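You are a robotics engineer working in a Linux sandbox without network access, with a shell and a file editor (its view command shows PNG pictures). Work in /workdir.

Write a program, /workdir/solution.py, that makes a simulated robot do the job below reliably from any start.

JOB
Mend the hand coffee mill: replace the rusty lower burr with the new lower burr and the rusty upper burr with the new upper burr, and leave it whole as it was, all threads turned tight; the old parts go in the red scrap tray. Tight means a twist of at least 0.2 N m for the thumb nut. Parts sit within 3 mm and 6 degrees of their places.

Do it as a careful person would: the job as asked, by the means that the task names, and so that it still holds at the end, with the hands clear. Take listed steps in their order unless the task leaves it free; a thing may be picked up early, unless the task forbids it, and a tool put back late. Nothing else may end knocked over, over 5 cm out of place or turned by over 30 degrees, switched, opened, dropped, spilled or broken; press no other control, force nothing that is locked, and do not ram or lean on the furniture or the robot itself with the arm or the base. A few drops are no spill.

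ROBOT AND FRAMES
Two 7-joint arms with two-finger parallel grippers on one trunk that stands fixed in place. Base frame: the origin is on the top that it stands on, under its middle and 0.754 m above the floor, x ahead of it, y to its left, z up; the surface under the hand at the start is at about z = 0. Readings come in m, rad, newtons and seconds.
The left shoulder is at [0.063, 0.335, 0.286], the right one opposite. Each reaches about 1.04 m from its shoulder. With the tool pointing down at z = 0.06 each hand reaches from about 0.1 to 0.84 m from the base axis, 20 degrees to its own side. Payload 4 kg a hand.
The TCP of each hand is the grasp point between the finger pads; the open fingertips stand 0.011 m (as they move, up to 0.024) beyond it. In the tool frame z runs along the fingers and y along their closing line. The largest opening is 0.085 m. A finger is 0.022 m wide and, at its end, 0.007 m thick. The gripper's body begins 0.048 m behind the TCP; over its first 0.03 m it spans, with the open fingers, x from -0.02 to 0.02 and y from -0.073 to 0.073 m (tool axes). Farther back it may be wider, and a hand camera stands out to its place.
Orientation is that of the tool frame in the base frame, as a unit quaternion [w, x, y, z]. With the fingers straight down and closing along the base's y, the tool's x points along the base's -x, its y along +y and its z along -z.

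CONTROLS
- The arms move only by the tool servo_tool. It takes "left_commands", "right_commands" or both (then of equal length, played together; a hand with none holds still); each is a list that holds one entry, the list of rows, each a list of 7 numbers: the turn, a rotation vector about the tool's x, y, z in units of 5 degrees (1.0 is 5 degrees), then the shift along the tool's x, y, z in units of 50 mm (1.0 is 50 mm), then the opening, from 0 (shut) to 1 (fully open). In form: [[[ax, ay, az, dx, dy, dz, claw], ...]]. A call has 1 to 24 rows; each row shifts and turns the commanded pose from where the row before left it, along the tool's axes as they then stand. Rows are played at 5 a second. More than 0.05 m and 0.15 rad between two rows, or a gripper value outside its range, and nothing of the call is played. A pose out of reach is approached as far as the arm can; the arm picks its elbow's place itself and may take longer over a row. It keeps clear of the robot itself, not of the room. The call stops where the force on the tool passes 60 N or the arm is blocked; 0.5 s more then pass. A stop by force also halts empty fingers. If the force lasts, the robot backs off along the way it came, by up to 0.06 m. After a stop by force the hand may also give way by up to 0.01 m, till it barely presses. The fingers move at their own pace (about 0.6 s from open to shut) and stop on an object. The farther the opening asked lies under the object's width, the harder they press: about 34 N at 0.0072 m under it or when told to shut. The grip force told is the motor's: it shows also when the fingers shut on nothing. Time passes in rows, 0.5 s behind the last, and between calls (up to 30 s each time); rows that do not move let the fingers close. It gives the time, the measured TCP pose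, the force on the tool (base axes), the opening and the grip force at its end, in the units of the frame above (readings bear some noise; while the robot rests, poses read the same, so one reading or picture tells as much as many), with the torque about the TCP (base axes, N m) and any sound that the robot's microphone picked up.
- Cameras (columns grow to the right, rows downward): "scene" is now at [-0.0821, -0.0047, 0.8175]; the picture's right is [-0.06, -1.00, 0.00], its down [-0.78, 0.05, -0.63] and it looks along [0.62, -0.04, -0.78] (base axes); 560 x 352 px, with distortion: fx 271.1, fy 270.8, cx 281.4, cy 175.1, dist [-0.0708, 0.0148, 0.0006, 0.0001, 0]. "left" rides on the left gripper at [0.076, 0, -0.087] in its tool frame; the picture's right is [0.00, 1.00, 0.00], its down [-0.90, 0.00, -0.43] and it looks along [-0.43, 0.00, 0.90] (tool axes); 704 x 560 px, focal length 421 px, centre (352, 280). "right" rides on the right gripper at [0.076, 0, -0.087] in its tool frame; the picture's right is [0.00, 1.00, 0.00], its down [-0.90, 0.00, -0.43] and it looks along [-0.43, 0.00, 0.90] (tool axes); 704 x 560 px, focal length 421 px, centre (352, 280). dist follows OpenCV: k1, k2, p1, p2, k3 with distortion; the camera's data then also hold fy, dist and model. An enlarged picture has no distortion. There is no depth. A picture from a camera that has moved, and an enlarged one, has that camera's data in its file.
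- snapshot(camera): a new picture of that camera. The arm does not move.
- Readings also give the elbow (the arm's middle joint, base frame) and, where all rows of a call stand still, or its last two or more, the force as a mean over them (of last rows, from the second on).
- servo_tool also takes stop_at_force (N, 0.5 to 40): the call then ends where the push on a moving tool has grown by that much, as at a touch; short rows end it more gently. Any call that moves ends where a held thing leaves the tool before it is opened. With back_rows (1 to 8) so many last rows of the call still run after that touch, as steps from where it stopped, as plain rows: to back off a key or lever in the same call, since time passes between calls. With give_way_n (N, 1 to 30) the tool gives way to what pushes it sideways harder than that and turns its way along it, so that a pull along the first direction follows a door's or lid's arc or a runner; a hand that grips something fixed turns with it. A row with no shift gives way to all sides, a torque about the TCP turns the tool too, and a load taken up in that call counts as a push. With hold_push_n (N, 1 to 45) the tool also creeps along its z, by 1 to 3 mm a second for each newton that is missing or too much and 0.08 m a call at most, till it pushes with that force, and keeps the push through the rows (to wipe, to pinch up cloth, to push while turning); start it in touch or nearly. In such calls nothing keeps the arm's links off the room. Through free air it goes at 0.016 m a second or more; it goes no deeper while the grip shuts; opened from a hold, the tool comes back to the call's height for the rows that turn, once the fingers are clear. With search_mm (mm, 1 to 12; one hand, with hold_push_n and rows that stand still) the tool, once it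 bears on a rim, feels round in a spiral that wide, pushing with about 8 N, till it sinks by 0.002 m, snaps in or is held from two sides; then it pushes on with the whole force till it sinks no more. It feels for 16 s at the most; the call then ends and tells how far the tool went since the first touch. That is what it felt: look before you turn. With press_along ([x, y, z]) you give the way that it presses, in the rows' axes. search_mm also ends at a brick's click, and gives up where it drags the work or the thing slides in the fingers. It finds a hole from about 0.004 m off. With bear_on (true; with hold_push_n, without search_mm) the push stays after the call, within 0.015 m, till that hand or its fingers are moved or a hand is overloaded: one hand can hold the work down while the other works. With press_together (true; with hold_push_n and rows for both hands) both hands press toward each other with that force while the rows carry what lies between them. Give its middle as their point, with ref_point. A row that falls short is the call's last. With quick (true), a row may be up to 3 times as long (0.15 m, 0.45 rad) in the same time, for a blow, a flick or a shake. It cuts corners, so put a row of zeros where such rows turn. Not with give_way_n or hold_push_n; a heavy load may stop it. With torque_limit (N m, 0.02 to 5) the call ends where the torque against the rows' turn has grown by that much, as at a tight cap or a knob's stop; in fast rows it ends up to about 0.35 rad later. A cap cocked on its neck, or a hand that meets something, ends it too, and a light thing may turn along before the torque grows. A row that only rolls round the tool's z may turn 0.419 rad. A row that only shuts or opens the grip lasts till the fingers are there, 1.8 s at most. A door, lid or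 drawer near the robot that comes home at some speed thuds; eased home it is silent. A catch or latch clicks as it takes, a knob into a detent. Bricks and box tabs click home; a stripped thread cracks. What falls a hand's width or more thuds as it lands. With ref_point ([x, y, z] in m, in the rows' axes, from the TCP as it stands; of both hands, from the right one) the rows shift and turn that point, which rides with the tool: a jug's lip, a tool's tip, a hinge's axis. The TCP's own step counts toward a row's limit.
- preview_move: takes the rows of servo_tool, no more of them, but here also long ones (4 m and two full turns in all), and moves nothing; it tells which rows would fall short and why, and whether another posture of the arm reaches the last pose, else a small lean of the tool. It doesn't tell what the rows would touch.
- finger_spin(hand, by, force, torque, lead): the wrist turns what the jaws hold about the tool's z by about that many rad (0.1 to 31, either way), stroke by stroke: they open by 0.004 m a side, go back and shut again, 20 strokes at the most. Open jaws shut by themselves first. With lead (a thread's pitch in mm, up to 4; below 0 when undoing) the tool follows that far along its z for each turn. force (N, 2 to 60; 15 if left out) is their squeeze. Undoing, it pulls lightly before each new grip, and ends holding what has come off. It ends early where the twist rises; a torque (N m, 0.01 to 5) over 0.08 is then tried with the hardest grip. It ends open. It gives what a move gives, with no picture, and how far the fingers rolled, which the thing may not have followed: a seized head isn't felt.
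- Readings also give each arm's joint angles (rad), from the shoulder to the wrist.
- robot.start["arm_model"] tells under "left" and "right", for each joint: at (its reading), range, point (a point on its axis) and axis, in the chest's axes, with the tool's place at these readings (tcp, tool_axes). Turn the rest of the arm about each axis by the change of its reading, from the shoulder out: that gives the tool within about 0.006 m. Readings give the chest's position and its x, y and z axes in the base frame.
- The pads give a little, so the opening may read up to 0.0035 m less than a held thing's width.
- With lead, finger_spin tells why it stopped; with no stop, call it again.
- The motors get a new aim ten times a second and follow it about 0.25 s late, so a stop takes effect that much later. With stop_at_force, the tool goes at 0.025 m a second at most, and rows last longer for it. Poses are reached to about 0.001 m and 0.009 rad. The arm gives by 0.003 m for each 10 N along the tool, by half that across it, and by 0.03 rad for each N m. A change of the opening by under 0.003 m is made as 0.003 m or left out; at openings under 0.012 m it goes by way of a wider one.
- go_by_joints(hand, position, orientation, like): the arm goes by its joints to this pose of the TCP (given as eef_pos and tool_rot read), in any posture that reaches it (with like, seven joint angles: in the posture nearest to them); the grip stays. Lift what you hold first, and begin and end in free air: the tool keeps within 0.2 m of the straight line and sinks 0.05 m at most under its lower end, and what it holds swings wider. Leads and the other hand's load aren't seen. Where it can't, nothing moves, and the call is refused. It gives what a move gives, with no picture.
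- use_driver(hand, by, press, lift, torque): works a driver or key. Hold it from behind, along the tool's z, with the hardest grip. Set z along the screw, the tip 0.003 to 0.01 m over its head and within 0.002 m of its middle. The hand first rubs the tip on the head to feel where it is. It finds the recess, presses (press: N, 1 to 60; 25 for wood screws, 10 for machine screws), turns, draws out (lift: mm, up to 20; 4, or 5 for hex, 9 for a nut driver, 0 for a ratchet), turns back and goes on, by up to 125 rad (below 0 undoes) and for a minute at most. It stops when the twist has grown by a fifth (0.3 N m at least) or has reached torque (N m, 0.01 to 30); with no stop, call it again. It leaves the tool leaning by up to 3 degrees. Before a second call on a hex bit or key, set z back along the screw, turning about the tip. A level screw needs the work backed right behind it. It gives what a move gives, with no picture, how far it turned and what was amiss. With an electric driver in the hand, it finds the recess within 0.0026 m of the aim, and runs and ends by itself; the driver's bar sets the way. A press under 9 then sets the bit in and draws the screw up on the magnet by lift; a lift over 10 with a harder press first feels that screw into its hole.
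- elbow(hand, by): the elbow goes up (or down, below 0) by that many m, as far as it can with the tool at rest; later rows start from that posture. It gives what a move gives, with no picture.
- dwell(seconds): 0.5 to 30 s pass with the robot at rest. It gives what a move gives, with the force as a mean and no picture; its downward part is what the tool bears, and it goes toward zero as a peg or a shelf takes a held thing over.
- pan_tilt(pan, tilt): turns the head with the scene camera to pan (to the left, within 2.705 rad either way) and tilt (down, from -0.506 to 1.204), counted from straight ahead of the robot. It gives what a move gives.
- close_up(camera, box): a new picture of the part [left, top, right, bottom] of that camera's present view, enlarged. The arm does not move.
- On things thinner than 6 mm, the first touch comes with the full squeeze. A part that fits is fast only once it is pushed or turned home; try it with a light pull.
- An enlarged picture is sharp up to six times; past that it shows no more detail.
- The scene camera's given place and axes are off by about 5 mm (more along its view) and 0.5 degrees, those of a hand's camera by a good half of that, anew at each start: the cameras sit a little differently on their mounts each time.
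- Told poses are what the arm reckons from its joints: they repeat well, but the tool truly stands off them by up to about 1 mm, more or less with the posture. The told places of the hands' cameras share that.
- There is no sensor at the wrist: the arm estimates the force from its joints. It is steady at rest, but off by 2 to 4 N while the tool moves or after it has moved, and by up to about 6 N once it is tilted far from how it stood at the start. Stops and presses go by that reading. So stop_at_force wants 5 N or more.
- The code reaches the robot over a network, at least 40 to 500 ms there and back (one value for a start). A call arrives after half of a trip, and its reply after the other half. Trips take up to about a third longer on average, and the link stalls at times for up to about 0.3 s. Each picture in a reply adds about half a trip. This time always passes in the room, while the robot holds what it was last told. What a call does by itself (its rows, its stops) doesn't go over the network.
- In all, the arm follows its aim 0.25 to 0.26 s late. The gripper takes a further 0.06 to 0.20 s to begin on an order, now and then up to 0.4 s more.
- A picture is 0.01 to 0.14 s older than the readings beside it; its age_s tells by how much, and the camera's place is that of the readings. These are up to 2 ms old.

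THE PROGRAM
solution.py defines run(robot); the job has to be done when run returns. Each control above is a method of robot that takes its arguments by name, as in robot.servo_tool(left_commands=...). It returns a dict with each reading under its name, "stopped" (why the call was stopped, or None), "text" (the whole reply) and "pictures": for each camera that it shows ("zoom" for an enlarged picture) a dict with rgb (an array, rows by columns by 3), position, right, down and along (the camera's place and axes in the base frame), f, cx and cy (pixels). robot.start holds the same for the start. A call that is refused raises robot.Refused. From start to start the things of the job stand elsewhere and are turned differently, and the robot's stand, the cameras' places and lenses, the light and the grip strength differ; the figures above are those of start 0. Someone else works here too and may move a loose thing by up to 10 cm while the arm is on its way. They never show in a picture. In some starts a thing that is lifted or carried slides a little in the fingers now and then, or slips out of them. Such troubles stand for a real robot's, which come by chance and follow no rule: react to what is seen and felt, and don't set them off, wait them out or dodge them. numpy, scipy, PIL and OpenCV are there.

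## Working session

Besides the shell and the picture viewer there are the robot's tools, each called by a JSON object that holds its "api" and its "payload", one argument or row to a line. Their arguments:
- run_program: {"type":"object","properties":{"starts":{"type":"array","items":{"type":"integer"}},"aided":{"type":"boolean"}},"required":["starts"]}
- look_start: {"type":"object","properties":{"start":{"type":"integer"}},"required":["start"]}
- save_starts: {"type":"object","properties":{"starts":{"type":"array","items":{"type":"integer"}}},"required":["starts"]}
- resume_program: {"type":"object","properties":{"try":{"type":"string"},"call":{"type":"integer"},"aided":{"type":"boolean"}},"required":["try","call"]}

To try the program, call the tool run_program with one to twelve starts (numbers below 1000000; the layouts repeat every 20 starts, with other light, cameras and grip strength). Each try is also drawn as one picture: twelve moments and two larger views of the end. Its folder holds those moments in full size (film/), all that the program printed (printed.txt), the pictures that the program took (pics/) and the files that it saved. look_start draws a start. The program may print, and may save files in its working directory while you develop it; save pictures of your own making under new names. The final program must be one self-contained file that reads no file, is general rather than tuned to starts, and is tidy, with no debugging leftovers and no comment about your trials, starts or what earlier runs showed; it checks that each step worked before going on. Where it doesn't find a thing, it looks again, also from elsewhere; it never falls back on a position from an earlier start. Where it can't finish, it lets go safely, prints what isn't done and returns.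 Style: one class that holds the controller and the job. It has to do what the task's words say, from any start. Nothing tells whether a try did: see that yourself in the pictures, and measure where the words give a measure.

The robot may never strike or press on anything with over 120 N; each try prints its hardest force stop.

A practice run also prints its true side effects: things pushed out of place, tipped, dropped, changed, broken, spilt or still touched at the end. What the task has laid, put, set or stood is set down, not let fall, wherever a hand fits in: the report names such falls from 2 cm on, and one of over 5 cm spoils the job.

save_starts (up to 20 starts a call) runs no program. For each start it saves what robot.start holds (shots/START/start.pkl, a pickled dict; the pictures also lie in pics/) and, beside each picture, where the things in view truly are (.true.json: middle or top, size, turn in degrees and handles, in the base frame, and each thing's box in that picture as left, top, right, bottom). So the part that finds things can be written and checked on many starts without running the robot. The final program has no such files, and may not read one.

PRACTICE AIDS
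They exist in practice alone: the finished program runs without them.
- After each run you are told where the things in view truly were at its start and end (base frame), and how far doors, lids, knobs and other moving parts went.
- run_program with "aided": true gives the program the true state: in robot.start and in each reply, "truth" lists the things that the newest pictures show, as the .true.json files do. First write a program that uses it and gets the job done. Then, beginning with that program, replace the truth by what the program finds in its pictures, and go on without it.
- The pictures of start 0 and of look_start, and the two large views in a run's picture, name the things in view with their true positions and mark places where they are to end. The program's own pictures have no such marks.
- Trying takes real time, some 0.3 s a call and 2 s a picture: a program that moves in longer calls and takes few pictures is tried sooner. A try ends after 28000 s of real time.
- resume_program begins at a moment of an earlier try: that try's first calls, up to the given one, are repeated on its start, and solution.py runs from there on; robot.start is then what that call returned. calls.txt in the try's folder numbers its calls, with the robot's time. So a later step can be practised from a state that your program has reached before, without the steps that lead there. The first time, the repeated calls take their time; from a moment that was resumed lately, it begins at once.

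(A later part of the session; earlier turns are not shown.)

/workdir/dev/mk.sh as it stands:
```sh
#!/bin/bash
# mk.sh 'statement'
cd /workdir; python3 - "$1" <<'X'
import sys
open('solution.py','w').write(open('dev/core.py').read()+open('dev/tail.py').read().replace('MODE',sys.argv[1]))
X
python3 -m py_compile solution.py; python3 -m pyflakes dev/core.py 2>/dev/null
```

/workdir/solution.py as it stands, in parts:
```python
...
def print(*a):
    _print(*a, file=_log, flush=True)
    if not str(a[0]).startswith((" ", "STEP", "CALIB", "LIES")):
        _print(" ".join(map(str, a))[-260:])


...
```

{"api": "run_program", "payload": {
  "starts": [0,7,9,10,11,12],
  "aided": true
}}

```text
start 0: the program ran to its end; ended at 896 s after 315 calls; force stops 0; side effects: none; picture: runs/031_start0/film.png
truly, at the start (base frame, m): new lower burr middle [0.486, -0.175, 0.019], turned 176.0 degrees; new upper burr middle [0.545, -0.25, 0.023], turned 90.0 degrees; burr housing middle [0.505, 0.02, 0.139], turned 90.0 degrees; bean hopper middle [0.505, 0.02, 0.191], turned 90.0 degrees; mill crank middle [0.505, 0.064, 0.246], turned 90.0 degrees; thumb nut middle [0.505, 0.02, 0.247], turned 90.0 degrees; rusty upper burr middle [0.505, 0.02, 0.14], turned 90.0 degrees; mill scrap top [0.545, 0.275, 0.016], turned 90.0 degrees; coffee mill leaflet middle [0.175, 0.02, 0.133], turned 90.0 degrees; coffee mill base middle [0.508, 0.02, 0.131], turned 90.0 degrees
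truly, at the end (base frame, m): new lower burr middle [0.486, -0.175, 0.019], turned 176.0 degrees; new upper burr middle [0.545, -0.25, 0.023], turned 90.0 degrees; burr housing middle [0.505, 0.02, 0.139], turned 90.0 degrees; bean hopper middle [0.505, 0.019, 0.191], turned 90.0 degrees; mill crank middle [0.505, 0.064, 0.244], turned 90.0 degrees; thumb nut middle [0.386, -0.09, 0.021], turned 31.0 degrees; rusty upper burr middle [0.505, 0.02, 0.14], turned 90.0 degrees; mill scrap top [0.545, 0.275, 0.016], turned 90.0 degrees; coffee mill base middle [0.508, 0.02, 0.131], turned 90.0 degrees; oak work board middle [0.48, 0.02, 0.006], turned 90.0 degrees; red scrap tray middle [0.545, 0.275, 0.025], turned 90.0 degrees; coffee mill leaflet middle [0.175, 0.02, 0.133], turned 90.0 degrees
DROPPED crank right 13 17  TRUE [0.471, 0.225, 0.025] [0.005, 0.044] yaw -87.0 tilt 76
RECOVERED crank done  TRUE [0.432, 0.19, 0.033] [0.009, 0.057] yaw 138.0 tilt 2
DROPPED crank left 14 6  TRUE [0.554, 0.131, 0.025] [0.005, 0.044] yaw -169.0 tilt 76
RECOVERED crank done  TRUE [0.403, 0.277, 0.033] [0.009, 0.057] yaw -90.0 tilt 2
DROPPED crank left 0 11  TRUE [0.464, 0.223, 0.033] [0.009, 0.057] yaw 122.0 tilt 2
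RECOVERED crank done  TRUE [0.505, 0.064, 0.244] [0.22, 0.269] yaw 90.0 tilt 3

start 7: the program ran to its end; ended at 1090 s after 373 calls; force stops 0; side effects: none; picture: runs/031_start7/film.png
truly, at the start (base frame, m): new lower burr middle [0.511, -0.263, 0.019], turned 19.0 degrees; new upper burr middle [0.595, -0.3, 0.023], turned 90.0 degrees; burr housing middle [0.555, -0.03, 0.139], turned 90.0 degrees; bean hopper middle [0.555, -0.03, 0.191], turned 90.0 degrees; mill crank middle [0.555, 0.014, 0.246], turned 90.0 degrees; thumb nut middle [0.555, -0.03, 0.247], turned 90.0 degrees; rusty upper burr middle [0.555, -0.03, 0.14], turned 90.0 degrees; mill scrap top [0.595, 0.225, 0.016], turned 90.0 degrees; coffee mill leaflet middle [0.225, -0.03, 0.133], turned 90.0 degrees
truly, at the end (base frame, m): new lower burr middle [0.511, -0.263, 0.019], turned 19.0 degrees; new upper burr middle [0.595, -0.3, 0.023], turned 90.0 degrees; burr housing middle [0.555, -0.03, 0.139], turned 90.0 degrees; bean hopper middle [0.555, -0.031, 0.191], turned 90.0 degrees; mill crank middle [0.555, 0.014, 0.244], turned 91.0 degrees; thumb nut middle [0.476, -0.181, 0.021], turned 31.0 degrees; rusty upper burr middle [0.555, -0.03, 0.14], turned 90.0 degrees; mill scrap top [0.596, 0.225, 0.016], turned 90.0 degrees; coffee mill base middle [0.558, -0.03, 0.131], turned 90.0 degrees; oak work board middle [0.53, -0.03, 0.006], turned 90.0 degrees; red scrap tray middle [0.596, 0.225, 0.025], turned 90.0 degrees; coffee mill leaflet middle [0.225, -0.03, 0.133], turned 90.0 degrees
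DROPPED crank right 26 6  TRUE [0.565, 0.074, 0.031] [0.005, 0.057] yaw 154.0 tilt 79
RECOVERED crank done  TRUE [0.469, 0.144, 0.033] [0.009, 0.057] yaw -37.0 tilt 2
DROPPED crank left 13 12  TRUE [0.572, 0.054, 0.03] [0.005, 0.055] yaw 156.0 tilt 79
RECOVERED crank done  TRUE [0.483, 0.14, 0.033] [0.009, 0.057] yaw 137.0 tilt 2
DROPPED crank left 0 7  TRUE [0.535, 0.227, 0.026] [-0.013, 0.065] yaw 41.0 tilt 132
RECOVERED crank done  TRUE [0.555, 0.014, 0.244] [0.22, 0.269] yaw 91.0 tilt 3

start 9: the program ran to its end; ended at 939 s after 373 calls; force stops 0; side effects: none; picture: runs/031_start9/film.png
truly, at the start (base frame, m): new lower burr middle [0.618, -0.226, 0.019], turned -94.0 degrees; new upper burr middle [0.595, -0.3, 0.023], turned 90.0 degrees; burr housing middle [0.555, -0.03, 0.139], turned 90.0 degrees; bean hopper middle [0.555, -0.03, 0.191], turned 90.0 degrees; mill crank middle [0.555, 0.014, 0.246], turned 90.0 degrees; thumb nut middle [0.555, -0.03, 0.247], turned 90.0 degrees; mill scrap top [0.595, 0.225, 0.016], turned 90.0 degrees; coffee mill leaflet middle [0.225, -0.03, 0.133], turned 90.0 degrees; coffee mill base middle [0.558, -0.03, 0.131], turned 90.0 degrees; oak work board middle [0.53, -0.03, 0.006], turned 90.0 degrees
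truly, at the end (base frame, m): new lower burr middle [0.618, -0.226, 0.019], turned -94.0 degrees; new upper burr middle [0.595, -0.3, 0.023], turned 90.0 degrees; burr housing middle [0.555, -0.03, 0.139], turned 90.0 degrees; bean hopper middle [0.556, -0.031, 0.191], turned 92.0 degrees; mill crank middle [0.554, 0.014, 0.244], turned 91.0 degrees; thumb nut middle [0.474, -0.181, 0.021], turned 34.0 degrees; rusty upper burr middle [0.555, -0.03, 0.14], turned 90.0 degrees; mill scrap top [0.595, 0.225, 0.016], turned 90.0 degrees; coffee mill base middle [0.557, -0.03, 0.131], turned 90.0 degrees; oak work board middle [0.53, -0.03, 0.006], turned 90.0 degrees; red scrap tray middle [0.595, 0.225, 0.025], turned 90.0 degrees; coffee mill leaflet middle [0.225, -0.03, 0.133], turned 90.0 degrees
DROPPED crank right 0 16  TRUE [0.492, 0.169, 0.024] [0.008, 0.04] yaw 116.0 tilt 85
Mishap: the crank slipped out of the fingers.
RECOVERED crank done  TRUE [0.483, 0.142, 0.033] [0.009, 0.057] yaw 135.0 tilt 2
DROPPED crank left 15 17  TRUE [0.527, 0.159, 0.025] [0.005, 0.044] yaw -78.0 tilt 76
RECOVERED crank done  TRUE [0.467, 0.139, 0.033] [0.009, 0.057] yaw -45.0 tilt 2
DROPPED crank left 18 9  TRUE [0.597, 0.069, 0.029] [0.009, 0.049] yaw 168.0 tilt 94
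Mishap: the fingers met something above the crank.
RECOVERED crank done  TRUE [0.554, 0.014, 0.244] [0.22, 0.269] yaw 91.0 tilt 3

start 10: the program ran to its end; ended at 950 s after 377 calls; force stops 0; side effects: none; picture: runs/031_start10/film.png
truly, at the start (base frame, m): new lower burr middle [0.557, -0.223, 0.019], turned -89.0 degrees; new upper burr middle [0.595, -0.3, 0.023], turned 90.0 degrees; burr housing middle [0.555, -0.03, 0.139], turned 90.0 degrees; bean hopper middle [0.555, -0.03, 0.191], turned 90.0 degrees; mill crank middle [0.555, 0.014, 0.246], turned 90.0 degrees; thumb nut middle [0.555, -0.03, 0.247], turned 90.0 degrees; rusty upper burr middle [0.555, -0.03, 0.14], turned 90.0 degrees; mill scrap top [0.595, 0.225, 0.016], turned 90.0 degrees; coffee mill leaflet middle [0.225, -0.03, 0.133], turned 90.0 degrees
truly, at the end (base frame, m): new lower burr middle [0.557, -0.223, 0.019], turned -89.0 degrees; new upper burr middle [0.595, -0.3, 0.023], turned 90.0 degrees; burr housing middle [0.555, -0.03, 0.139], turned 90.0 degrees; bean hopper middle [0.555, -0.032, 0.191], turned 90.0 degrees; mill crank middle [0.555, 0.014, 0.244], turned 90.0 degrees; thumb nut middle [0.475, -0.18, 0.021], turned 31.0 degrees; rusty upper burr middle [0.555, -0.03, 0.14], turned 90.0 degrees; mill scrap top [0.599, 0.225, 0.016], turned 91.0 degrees; coffee mill base middle [0.558, -0.03, 0.131], turned 90.0 degrees; oak work board middle [0.53, -0.03, 0.006], turned 90.0 degrees; red scrap tray middle [0.599, 0.225, 0.025], turned 91.0 degrees; coffee mill leaflet middle [0.225, -0.03, 0.133], turned 90.0 degrees
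DROPPED crank right 0 16  TRUE [0.656, 0.206, 0.02] [-0.025, 0.066] yaw -136.0 tilt 133
Mishap: the fingers met something above the crank.
RECOVERED crank done  TRUE [0.488, 0.138, 0.033] [0.009, 0.057] yaw -44.0 tilt 2
DROPPED crank left 8 17  TRUE [0.511, 0.146, 0.025] [0.005, 0.044] yaw -80.0 tilt 76
RECOVERED crank done  TRUE [0.485, 0.142, 0.033] [0.009, 0.057] yaw 133.0 tilt 2
DROPPED crank left 0 8  TRUE [0.514, 0.169, 0.033] [0.009, 0.057] yaw 128.0 tilt 2
Mishap: the crank slipped out of the fingers.
RECOVERED crank done  TRUE [0.555, 0.014, 0.244] [0.22, 0.269] yaw 90.0 tilt 3

start 11: the program ran to its end; ended at 1067 s after 369 calls; force stops 0; side effects: none; picture: runs/031_start11/film.png
truly, at the start (base frame, m): new lower burr middle [0.66, -0.156, 0.015], turned -21.0 degrees; new upper burr middle [0.595, -0.3, 0.023], turned 90.0 degrees; burr housing middle [0.555, -0.03, 0.139], turned 90.0 degrees; bean hopper middle [0.555, -0.03, 0.191], turned 90.0 degrees; mill crank middle [0.555, 0.014, 0.246], turned 90.0 degrees; thumb nut middle [0.555, -0.03, 0.247], turned 90.0 degrees; mill scrap top [0.595, 0.225, 0.016], turned 90.0 degrees; coffee mill leaflet middle [0.225, -0.03, 0.133], turned 90.0 degrees; coffee mill base middle [0.558, -0.03, 0.131], turned 90.0 degrees
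truly, at the end (base frame, m): new lower burr middle [0.66, -0.156, 0.015], turned -21.0 degrees; new upper burr middle [0.595, -0.3, 0.023], turned 90.0 degrees; burr housing middle [0.555, -0.03, 0.139], turned 90.0 degrees; bean hopper middle [0.555, -0.032, 0.191], turned 90.0 degrees; mill crank middle [0.555, 0.014, 0.244], turned 90.0 degrees; thumb nut middle [0.474, -0.18, 0.021], turned 31.0 degrees; rusty upper burr middle [0.555, -0.03, 0.14], turned 90.0 degrees; mill scrap top [0.597, 0.223, 0.016], turned 89.0 degrees; coffee mill base middle [0.558, -0.03, 0.131], turned 90.0 degrees; oak work board middle [0.53, -0.03, 0.006], turned 90.0 degrees; red scrap tray middle [0.597, 0.223, 0.025], turned 89.0 degrees; coffee mill leaflet middle [0.225, -0.03, 0.133], turned 90.0 degrees
DROPPED crank right 21 9  TRUE [0.497, 0.183, 0.025] [0.005, 0.044] yaw -54.0 tilt 76
RECOVERED crank done  TRUE [0.457, 0.225, 0.033] [0.009, 0.057] yaw -89.0 tilt 2
DROPPED crank left 26 12  TRUE [0.457, 0.102, 0.025] [0.005, 0.044] yaw 3.0 tilt 76
RECOVERED crank done  TRUE [0.486, 0.147, 0.033] [0.009, 0.057] yaw 129.0 tilt 2
DROPPED crank left 0 7  TRUE [0.589, 0.142, 0.025] [-0.017, 0.067] yaw 36.0 tilt 146
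RECOVERED crank done  TRUE [0.555, 0.014, 0.244] [0.22, 0.269] yaw 90.0 tilt 3

start 12: the program ran to its end; ended at 1223 s after 486 calls; force stops 0; side effects: none; picture: runs/031_start12/film.png
truly, at the start (base frame, m): new lower burr middle [0.622, -0.18, 0.013], turned 97.0 degrees; new upper burr middle [0.545, -0.25, 0.023], turned 90.0 degrees; burr housing middle [0.505, 0.02, 0.139], turned 90.0 degrees; bean hopper middle [0.505, 0.02, 0.191], turned 90.0 degrees; mill crank middle [0.505, 0.064, 0.246], turned 90.0 degrees; thumb nut middle [0.505, 0.02, 0.247], turned 90.0 degrees; rusty upper burr middle [0.505, 0.02, 0.14], turned 90.0 degrees; mill scrap top [0.545, 0.275, 0.016], turned 90.0 degrees; coffee mill leaflet middle [0.175, 0.02, 0.133], turned 90.0 degrees; coffee mill base middle [0.508, 0.02, 0.131], turned 90.0 degrees; red scrap tray middle [0.545, 0.275, 0.025], turned 90.0 degrees; oak work board middle [0.48, 0.02, 0.006], turned 90.0 degrees
truly, at the end (base frame, m): new lower burr middle [0.622, -0.18, 0.013], turned 97.0 degrees; new upper burr middle [0.545, -0.25, 0.023], turned 90.0 degrees; burr housing middle [0.505, 0.02, 0.139], turned 90.0 degrees; bean hopper middle [0.506, 0.019, 0.191], turned 90.0 degrees; mill crank middle [0.505, 0.064, 0.244], turned 90.0 degrees; thumb nut middle [0.425, -0.13, 0.021], turned 31.0 degrees; rusty upper burr middle [0.505, 0.02, 0.14], turned 90.0 degrees; mill scrap top [0.546, 0.28, 0.016], turned 90.0 degrees; coffee mill base middle [0.508, 0.02, 0.131], turned 90.0 degrees; oak work board middle [0.48, 0.02, 0.006], turned 90.0 degrees; red scrap tray middle [0.546, 0.28, 0.025], turned 90.0 degrees; coffee mill leaflet middle [0.175, 0.02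, 0.133], turned 90.0 degrees
DROPPED crank right 7 14  TRUE [0.496, 0.149, 0.025] [0.005, 0.044] yaw -60.0 tilt 76
RECOVERED crank done  TRUE [0.425, 0.218, 0.033] [0.009, 0.057] yaw -89.0 tilt 2
DROPPED crank left 7 13  TRUE [0.521, 0.182, 0.025] [0.005, 0.044] yaw -179.0 tilt 76
Mishap: the fingers met something above the crank.
Mishap: the crank is nowhere to be seen.
RECOVERED crank done  TRUE [0.433, 0.189, 0.033] [0.009, 0.057] yaw 136.0 tilt 2
DROPPED crank left 0 18  TRUE [0.473, 0.215, 0.033] [0.009, 0.057] yaw 110.0 tilt 2
RECOVERED crank done  TRUE [0.505, 0.064, 0.244] [0.22, 0.269] yaw 90.0 tilt 3
```

```bash
cd /workdir && cp dev/core.py dev/core_031.py && dev/mk.sh 'del STEPS[4:8]; m.drops=[("thumb nut","bench"),("thumb nut","mill")]; m.sector={"right":(2.8,5.2)}; m.reach=(0.012,0.034); m.mend()' && tail -9 solution.py
```

```text
(no output)
```

{"api": "run_program", "payload": {
  "starts": [1,3,8,14,15,16],
  "aided": true
}}

```text
start 1: the program ran to its end; ended at 1809 s after 692 calls; force stops 0; side effects: none; picture: runs/032_start1/film.png
truly, at the start (base frame, m): new lower burr middle [0.674, -0.278, 0.013], turned -77.0 degrees; new upper burr middle [0.595, -0.3, 0.023], turned 90.0 degrees; burr housing middle [0.555, -0.03, 0.139], turned 90.0 degrees; bean hopper middle [0.555, -0.03, 0.191], turned 90.0 degrees; mill crank middle [0.555, 0.014, 0.246], turned 90.0 degrees; thumb nut middle [0.555, -0.03, 0.247], turned 90.0 degrees; mill scrap top [0.595, 0.225, 0.016], turned 90.0 degrees; coffee mill leaflet middle [0.225, -0.03, 0.133], turned 90.0 degrees; coffee mill base middle [0.558, -0.03, 0.131], turned 90.0 degrees; oak work board middle [0.53, -0.03, 0.006], turned 90.0 degrees
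truly, at the end (base frame, m): new lower burr middle [0.674, -0.278, 0.013], turned -77.0 degrees; new upper burr middle [0.595, -0.3, 0.023], turned 90.0 degrees; burr housing middle [0.555, -0.03, 0.139], turned 90.0 degrees; bean hopper middle [0.556, -0.03, 0.191], turned 90.0 degrees; mill crank middle [0.555, 0.013, 0.246], turned 90.0 degrees; thumb nut middle [0.555, -0.03, 0.247], turned -168.0 degrees; mill scrap top [0.595, 0.225, 0.016], turned 90.0 degrees; red scrap tray middle [0.595, 0.225, 0.025], turned 90.0 degrees; icing tip middle [0.18, -0.33, 0.019], turned 99.0 degrees
DROPPED thumb nut bench 20 223  TRUE [0.543, -0.042, 0.193] [0.175, 0.212] yaw -154.0 tilt 130
Mishap: rig drop.
NUT 1 92 -135  TRUE [0.543, -0.042, 0.193] [0.175, 0.212] yaw -154.0 tilt 130
NUT 0 119 -136  TRUE [0.543, -0.042, 0.193] [0.175, 0.212] yaw -154.0 tilt 130
NUT 1 140 None  TRUE [0.561, -0.153, 0.021] [0.012, 0.03] yaw 74.0 tilt 180
Mishap: the fingers did not close on the thumb nut.
NUT 1 161 None  TRUE [0.605, -0.202, 0.021] [0.012, 0.03] yaw 65.0 tilt 180
DROPPED thumb nut mill 19 291  TRUE [0.56, -0.047, 0.193] [0.173, 0.213] yaw -23.0 tilt 139
Mishap: rig drop.
NUT 1 411 -73  TRUE [0.56, -0.047, 0.193] [0.173, 0.213] yaw -23.0 tilt 139
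NUT 0 438 -73  TRUE [0.56, -0.047, 0.193] [0.173, 0.213] yaw -23.0 tilt 139
NUT 1 461 None  TRUE [0.542, -0.159, 0.021] [0.012, 0.03] yaw 115.0 tilt 180
TWIST 0.3 False ['fingers rolled: 1.501'] gap 2.14 [-38.0, 90.0]
TWIST 0.3 True ['fingers rolled: 0.017', 'stopped: the twist at the wrist rose to the torque asked for'] gap 0.48 [-164.0, 90.0]
TWIST 0.4 True ['fingers rolled: 0.017', 'stopped: the twist at the wrist rose to the torque asked for'] gap 0.48 [-168.0, 90.0]
The mill is mended.

start 3: the program ran to its end; ended at 1174 s after 557 calls; force stops 0; side effects: none; picture: runs/032_start3/film.png
truly, at the start (base frame, m): new lower burr middle [0.518, -0.26, 0.019], turned -31.0 degrees; new upper burr middle [0.595, -0.3, 0.023], turned 90.0 degrees; burr housing middle [0.555, -0.03, 0.139], turned 90.0 degrees; bean hopper middle [0.555, -0.03, 0.191], turned 90.0 degrees; mill crank middle [0.555, 0.014, 0.246], turned 90.0 degrees; thumb nut middle [0.555, -0.03, 0.247], turned 90.0 degrees; mill scrap top [0.595, 0.225, 0.016], turned 90.0 degrees; coffee mill leaflet middle [0.225, -0.03, 0.133], turned 90.0 degrees; coffee mill base middle [0.558, -0.03, 0.131], turned 90.0 degrees; oak work board middle [0.53, -0.03, 0.006], turned 90.0 degrees; red scrap tray middle [0.595, 0.225, 0.025], turned 90.0 degrees
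truly, at the end (base frame, m): new lower burr middle [0.518, -0.26, 0.019], turned -31.0 degrees; new upper burr middle [0.595, -0.3, 0.023], turned 90.0 degrees; burr housing middle [0.555, -0.03, 0.139], turned 90.0 degrees; bean hopper middle [0.555, -0.029, 0.191], turned 80.0 degrees; mill crank middle [0.554, 0.013, 0.246], turned 91.0 degrees; thumb nut middle [0.555, -0.03, 0.247], turned 172.0 degrees; mill scrap top [0.595, 0.225, 0.016], turned 90.0 degrees; red scrap tray middle [0.595, 0.225, 0.025], turned 90.0 degrees; icing tip middle [0.18, -0.33, 0.019], turned 99.0 degrees
DROPPED thumb nut bench 32 202  TRUE [0.54, -0.042, 0.201] [0.185, 0.217] yaw -165.0 tilt 151
Mishap: rig drop.
NUT 1 95 -144  TRUE [0.54, -0.042, 0.201] [0.185, 0.217] yaw -165.0 tilt 151
NUT 0 122 -145  TRUE [0.54, -0.042, 0.201] [0.185, 0.216] yaw -165.0 tilt 152
Mishap: the thumb nut slipped out of the fingers.
NUT 1 135 None  TRUE [0.343, -0.067, 0.014] [-0.002, 0.031] yaw 135.0 tilt 90
DROPPED thumb nut mill 33 258  TRUE [0.552, -0.048, 0.198] [0.177, 0.219] yaw 177.0 tilt 114
Mishap: rig drop.
NUT 1 353 -101  TRUE [0.552, -0.048, 0.198] [0.177, 0.219] yaw 177.0 tilt 114
NUT 0 380 -101  TRUE [0.552, -0.048, 0.198] [0.177, 0.219] yaw 177.0 tilt 113
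NUT 1 402 None  TRUE [0.558, -0.164, 0.026] [0.008, 0.044] yaw -21.0 tilt 90
TWIST 0.3 True ['fingers rolled: 0.017', 'stopped: the twist at the wrist rose to the torque asked for'] gap 0.15 [172.0, 91.0]
TWIST 0.4 True ['fingers rolled: 0.017', 'stopped: the twist at the wrist rose to the torque asked for'] gap 0.15 [172.0, 91.0]
The mill is mended.

start 8: the program ran to its end; ended at 1408 s after 568 calls; force stops 0; side effects: none; picture: runs/032_start8/film.png
truly, at the start (base frame, m): new lower burr middle [0.511, -0.216, 0.019], turned 111.0 degrees; new upper burr middle [0.595, -0.25, 0.023], turned 90.0 degrees; burr housing middle [0.555, 0.02, 0.139], turned 90.0 degrees; bean hopper middle [0.555, 0.02, 0.191], turned 90.0 degrees; mill crank middle [0.555, 0.064, 0.246], turned 90.0 degrees; thumb nut middle [0.555, 0.02, 0.247], turned 90.0 degrees; mill scrap top [0.595, 0.275, 0.016], turned 90.0 degrees; coffee mill leaflet middle [0.225, 0.02, 0.133], turned 90.0 degrees; coffee mill base middle [0.558, 0.02, 0.131], turned 90.0 degrees; red scrap tray middle [0.595, 0.275, 0.025], turned 90.0 degrees; oak work board middle [0.53, 0.02, 0.006], turned 90.0 degrees
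truly, at the end (base frame, m): new lower burr middle [0.511, -0.216, 0.019], turned 111.0 degrees; new upper burr middle [0.595, -0.25, 0.023], turned 90.0 degrees; burr housing middle [0.554, 0.019, 0.139], turned 90.0 degrees; bean hopper middle [0.555, 0.02, 0.191], turned 89.0 degrees; mill crank middle [0.554, 0.063, 0.246], turned 91.0 degrees; thumb nut middle [0.555, 0.02, 0.247], turned -108.0 degrees; mill scrap top [0.595, 0.275, 0.016], turned 90.0 degrees; red scrap tray middle [0.595, 0.275, 0.025], turned 90.0 degrees; icing tip middle [0.18, -0.28, 0.019], turned 99.0 degrees
DROPPED thumb nut bench 31 208  TRUE [0.539, 0.01, 0.2] [0.19, 0.209] yaw -159.0 tilt 177
Mishap: rig drop.
NUT 1 91 -150  TRUE [0.539, 0.01, 0.2] [0.19, 0.209] yaw -159.0 tilt 177
NUT 0 118 -150  TRUE [0.539, 0.01, 0.2] [0.19, 0.209] yaw -159.0 tilt 177
NUT 1 141 None  TRUE [0.54, -0.113, 0.021] [0.012, 0.03] yaw 63.0 tilt 180
DROPPED thumb nut mill 27 170  TRUE [0.535, 0.024, 0.193] [0.176, 0.21] yaw 177.0 tilt 46
Mishap: rig drop.
NUT 1 383 176  TRUE [0.535, 0.024, 0.193] [0.176, 0.21] yaw 177.0 tilt 46
NUT 0 410 169  TRUE [0.535, 0.024, 0.193] [0.175, 0.21] yaw 177.0 tilt 46
NUT 1 433 None  TRUE [0.545, -0.11, 0.021] [0.012, 0.03] yaw 74.0 tilt 0
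TWIST 0.3 False ['fingers rolled: 1.501'] gap 2.33 [82.0, 91.0]
TWIST 0.3 True ['fingers rolled: 0.017', 'stopped: the twist at the wrist rose to the torque asked for'] gap 0.35 [-108.0, 91.0]
TWIST 0.4 True ['fingers rolled: 0.017', 'stopped: the twist at the wrist rose to the torque asked for'] gap 0.35 [-108.0, 91.0]
The mill is mended.

start 14: the program ran to its end; ended at 1260 s after 567 calls; force stops 0; side effects: none; picture: runs/032_start14/film.png
truly, at the start (base frame, m): new lower burr middle [0.566, -0.326, 0.017], turned 93.0 degrees; new upper burr middle [0.545, -0.25, 0.023], turned 90.0 degrees; burr housing middle [0.505, 0.02, 0.139], turned 90.0 degrees; bean hopper middle [0.505, 0.02, 0.191], turned 90.0 degrees; mill crank middle [0.505, 0.064, 0.246], turned 90.0 degrees; thumb nut middle [0.505, 0.02, 0.247], turned 90.0 degrees; rusty upper burr middle [0.505, 0.02, 0.14], turned 90.0 degrees; mill scrap top [0.545, 0.275, 0.016], turned 90.0 degrees; coffee mill base middle [0.508, 0.02, 0.131], turned 90.0 degrees; red scrap tray middle [0.545, 0.275, 0.025], turned 90.0 degrees; coffee mill leaflet middle [0.175, 0.02, 0.133], turned 90.0 degrees; oak work board middle [0.48, 0.02, 0.006], turned 90.0 degrees
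truly, at the end (base frame, m): new lower burr middle [0.566, -0.326, 0.016], turned 93.0 degrees; new upper burr middle [0.545, -0.25, 0.023], turned 90.0 degrees; burr housing middle [0.506, 0.019, 0.139], turned 89.0 degrees; bean hopper middle [0.506, 0.019, 0.191], turned 92.0 degrees; mill crank middle [0.505, 0.063, 0.246], turned 90.0 degrees; thumb nut middle [0.505, 0.02, 0.247], turned 102.0 degrees; mill scrap top [0.545, 0.275, 0.016], turned 90.0 degrees; red scrap tray middle [0.545, 0.275, 0.025], turned 90.0 degrees
DROPPED thumb nut bench 30 276  TRUE [0.5, 0.0, 0.2] [0.182, 0.218] yaw -24.0 tilt 140
Mishap: rig drop.
NUT 1 93 -102  TRUE [0.5, 0.0, 0.2] [0.182, 0.218] yaw -24.0 tilt 140
NUT 0 120 -104  TRUE [0.5, 0.0, 0.2] [0.182, 0.218] yaw -24.0 tilt 139
NUT 1 142 None  TRUE [0.494, -0.103, 0.026] [0.009, 0.043] yaw 161.0 tilt 90
DROPPED thumb nut mill 26 289  TRUE [0.51, 0.007, 0.188] [0.172, 0.204] yaw 25.0 tilt 90
Mishap: rig drop.
NUT 1 336 -67  TRUE [0.51, 0.007, 0.188] [0.172, 0.204] yaw 25.0 tilt 90
NUT 0 363 -67  TRUE [0.51, 0.007, 0.188] [0.172, 0.204] yaw 25.0 tilt 90
NUT 1 386 None  TRUE [0.492, -0.121, 0.026] [0.01, 0.042] yaw 162.0 tilt 90
TWIST 0.3 False ['fingers rolled: 1.501'] gap 4.02 [52.0, 91.0]
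TWIST 0.3 True ['fingers rolled: 0.017', 'stopped: the twist at the wrist rose to the torque asked for'] gap 0.45 [107.0, 90.0]
TWIST 0.4 True ['fingers rolled: 0.279', 'stopped: the twist at the wrist rose to the torque asked for'] gap 0.45 [102.0, 90.0]
The mill is mended.

start 15: the program ran to its end; ended at 1486 s after 645 calls; force stops 0; side effects: none; picture: runs/032_start15/film.png
truly, at the start (base frame, m): new lower burr middle [0.659, -0.202, 0.016], turned -142.0 degrees; new upper burr middle [0.595, -0.3, 0.023], turned 90.0 degrees; burr housing middle [0.555, -0.03, 0.139], turned 90.0 degrees; bean hopper middle [0.555, -0.03, 0.191], turned 90.0 degrees; mill crank middle [0.555, 0.014, 0.246], turned 90.0 degrees; thumb nut middle [0.555, -0.03, 0.247], turned 90.0 degrees; mill scrap top [0.595, 0.225, 0.016], turned 90.0 degrees; coffee mill leaflet middle [0.225, -0.03, 0.133], turned 90.0 degrees; coffee mill base middle [0.558, -0.03, 0.131], turned 90.0 degrees
truly, at the end (base frame, m): new lower burr middle [0.659, -0.202, 0.016], turned -142.0 degrees; new upper burr middle [0.595, -0.3, 0.023], turned 90.0 degrees; burr housing middle [0.554, -0.031, 0.139], turned 90.0 degrees; bean hopper middle [0.555, -0.03, 0.191], turned 88.0 degrees; mill crank middle [0.554, 0.013, 0.246], turned 91.0 degrees; thumb nut middle [0.555, -0.03, 0.247], turned 103.0 degrees; mill scrap top [0.595, 0.225, 0.016], turned 90.0 degrees; red scrap tray middle [0.595, 0.225, 0.025], turned 90.0 degrees; icing tip middle [0.18, -0.33, 0.019], turned 99.0 degrees
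DROPPED thumb nut bench 20 170  TRUE [0.537, -0.031, 0.193] [0.173, 0.213] yaw 135.0 tilt 136
Mishap: rig drop.
NUT 1 91 -171  TRUE [0.537, -0.031, 0.193] [0.173, 0.213] yaw 135.0 tilt 136
NUT 0 118 -176  TRUE [0.537, -0.031, 0.193] [0.173, 0.213] yaw 135.0 tilt 135
NUT 1 141 None  TRUE [0.552, -0.159, 0.021] [0.012, 0.03] yaw 30.0 tilt 180
DROPPED thumb nut mill 33 197  TRUE [0.538, -0.036, 0.192] [0.172, 0.212] yaw -34.0 tilt 137
Mishap: rig drop.
NUT 1 359 -161  TRUE [0.538, -0.036, 0.192] [0.172, 0.212] yaw -34.0 tilt 137
NUT 0 386 -160  TRUE [0.538, -0.036, 0.192] [0.172, 0.212] yaw -33.0 tilt 137
NUT 1 409 None  TRUE [0.544, -0.16, 0.021] [0.012, 0.03] yaw -157.0 tilt 180
TWIST 0.3 False ['fingers rolled: 1.501'] gap 1.52 [53.0, 91.0]
TWIST 0.3 True ['fingers rolled: 0.017', 'stopped: the twist at the wrist rose to the torque asked for'] gap 0.45 [108.0, 91.0]
TWIST 0.4 True ['fingers rolled: 0.017', 'stopped: the twist at the wrist rose to the torque asked for'] gap 0.45 [103.0, 91.0]
The mill is mended.

start 16: the program ran to its end; ended at 1559 s after 630 calls; force stops 0; side effects: none; picture: runs/032_start16/film.png
truly, at the start (base frame, m): new lower burr middle [0.57, -0.336, 0.014], turned -54.0 degrees; new upper burr middle [0.545, -0.25, 0.023], turned 90.0 degrees; burr housing middle [0.505, 0.02, 0.139], turned 90.0 degrees; bean hopper middle [0.505, 0.02, 0.191], turned 90.0 degrees; mill crank middle [0.505, 0.064, 0.246], turned 90.0 degrees; thumb nut middle [0.505, 0.02, 0.247], turned 90.0 degrees; rusty upper burr middle [0.505, 0.02, 0.14], turned 90.0 degrees; mill scrap top [0.545, 0.275, 0.016], turned 90.0 degrees; coffee mill leaflet middle [0.175, 0.02, 0.133], turned 90.0 degrees
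truly, at the end (base frame, m): new lower burr middle [0.57, -0.337, 0.014], turned -54.0 degrees; new upper burr middle [0.545, -0.25, 0.023], turned 90.0 degrees; burr housing middle [0.506, 0.02, 0.139], turned 88.0 degrees; bean hopper middle [0.506, 0.021, 0.191], turned 143.0 degrees; mill crank middle [0.504, 0.063, 0.246], turned 91.0 degrees; thumb nut middle [0.505, 0.02, 0.247], turned 50.0 degrees; mill scrap top [0.545, 0.275, 0.016], turned 90.0 degrees; red scrap tray middle [0.545, 0.275, 0.025], turned 90.0 degrees
DROPPED thumb nut bench 30 285  TRUE [0.507, -0.001, 0.199] [0.182, 0.216] yaw 2.0 tilt 129
Mishap: rig drop.
NUT 1 93 -84  TRUE [0.507, -0.001, 0.199] [0.182, 0.216] yaw 2.0 tilt 129
NUT 0 120 -85  TRUE [0.507, -0.001, 0.199] [0.182, 0.216] yaw 2.0 tilt 129
NUT 1 142 None  TRUE [0.507, -0.088, 0.021] [0.012, 0.03] yaw 107.0 tilt 0
Mishap: the hopper slipped out of the fingers.
DROPPED thumb nut mill 19 281  TRUE [0.508, 0.003, 0.193] [0.176, 0.21] yaw 97.0 tilt 132
Mishap: rig drop.
NUT 1 300 -80  TRUE [0.508, 0.003, 0.193] [0.176, 0.21] yaw 97.0 tilt 132
NUT 0 327 -78  TRUE [0.508, 0.003, 0.193] [0.176, 0.21] yaw 98.0 tilt 132
NUT 1 349 None  TRUE [0.498, -0.097, 0.021] [0.012, 0.03] yaw -98.0 tilt 180
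Mishap: the thumb nut slipped out of the fingers.
NUT 2 396 None  TRUE [0.557, -0.178, 0.024] [0.008, 0.039] yaw -90.0 tilt 37
Mishap: the thumb nut slipped out of the fingers.
NUT 1 510 None  TRUE [0.526, -0.136, 0.021] [0.012, 0.03] yaw 172.0 tilt 180
Mishap: the fingers met something above the thumb nut.
NUT 3 551 None  TRUE [0.465, -0.189, 0.026] [0.01, 0.042] yaw -154.0 tilt 90
Mishap: the thumb nut slipped out of the fingers.
NUT 4 570 None  TRUE [0.412, -0.205, 0.021] [0.012, 0.03] yaw 31.0 tilt 0
TWIST 0.3 True ['fingers rolled: 0.017', 'stopped: the twist at the wrist rose to the torque asked for'] gap 0.15 [53.0, 91.0]
TWIST 0.4 True ['fingers rolled: 0.017', 'stopped: the twist at the wrist rose to the torque asked for'] gap 0.15 [50.0, 91.0]
The mill is mended.
```

```bash
cd /workdir && cp dev/core.py solution.py && python3 -m py_compile solution.py && wc -l solution.py && awk 'length>100' solution.py; grep -nE "truth|open\(|pickle|imwrite|print\(" solution.py; python3 - <<'X'
import ast,re
src=open('/workdir/solution.py').read(); t=ast.parse(src)
names=[n.name for n in ast.walk(t) if isinstance(n,(ast.FunctionDef,ast.ClassDef))]
for n in t.body:
    if isinstance(n,ast.Assign): names+=[x.id for tg in n.targets for x in ast.walk(tg) if isinstance(x,ast.Name)]
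    if isinstance(n,(ast.Import,ast.ImportFrom)): names+=[a.asname or a.name for a in n.names]
print("unused:",[n for n in set(names) if len(re.findall(r'\b'+n+r'\b',src))<2])
X
```

```text
1438 solution.py
1405:                print(f"Mishap: {error}.")
1434:        print(f"Not done: {'; '.join(undone)}." if undone else "The mill is mended.")
unused: ['__init__', 'run']
```

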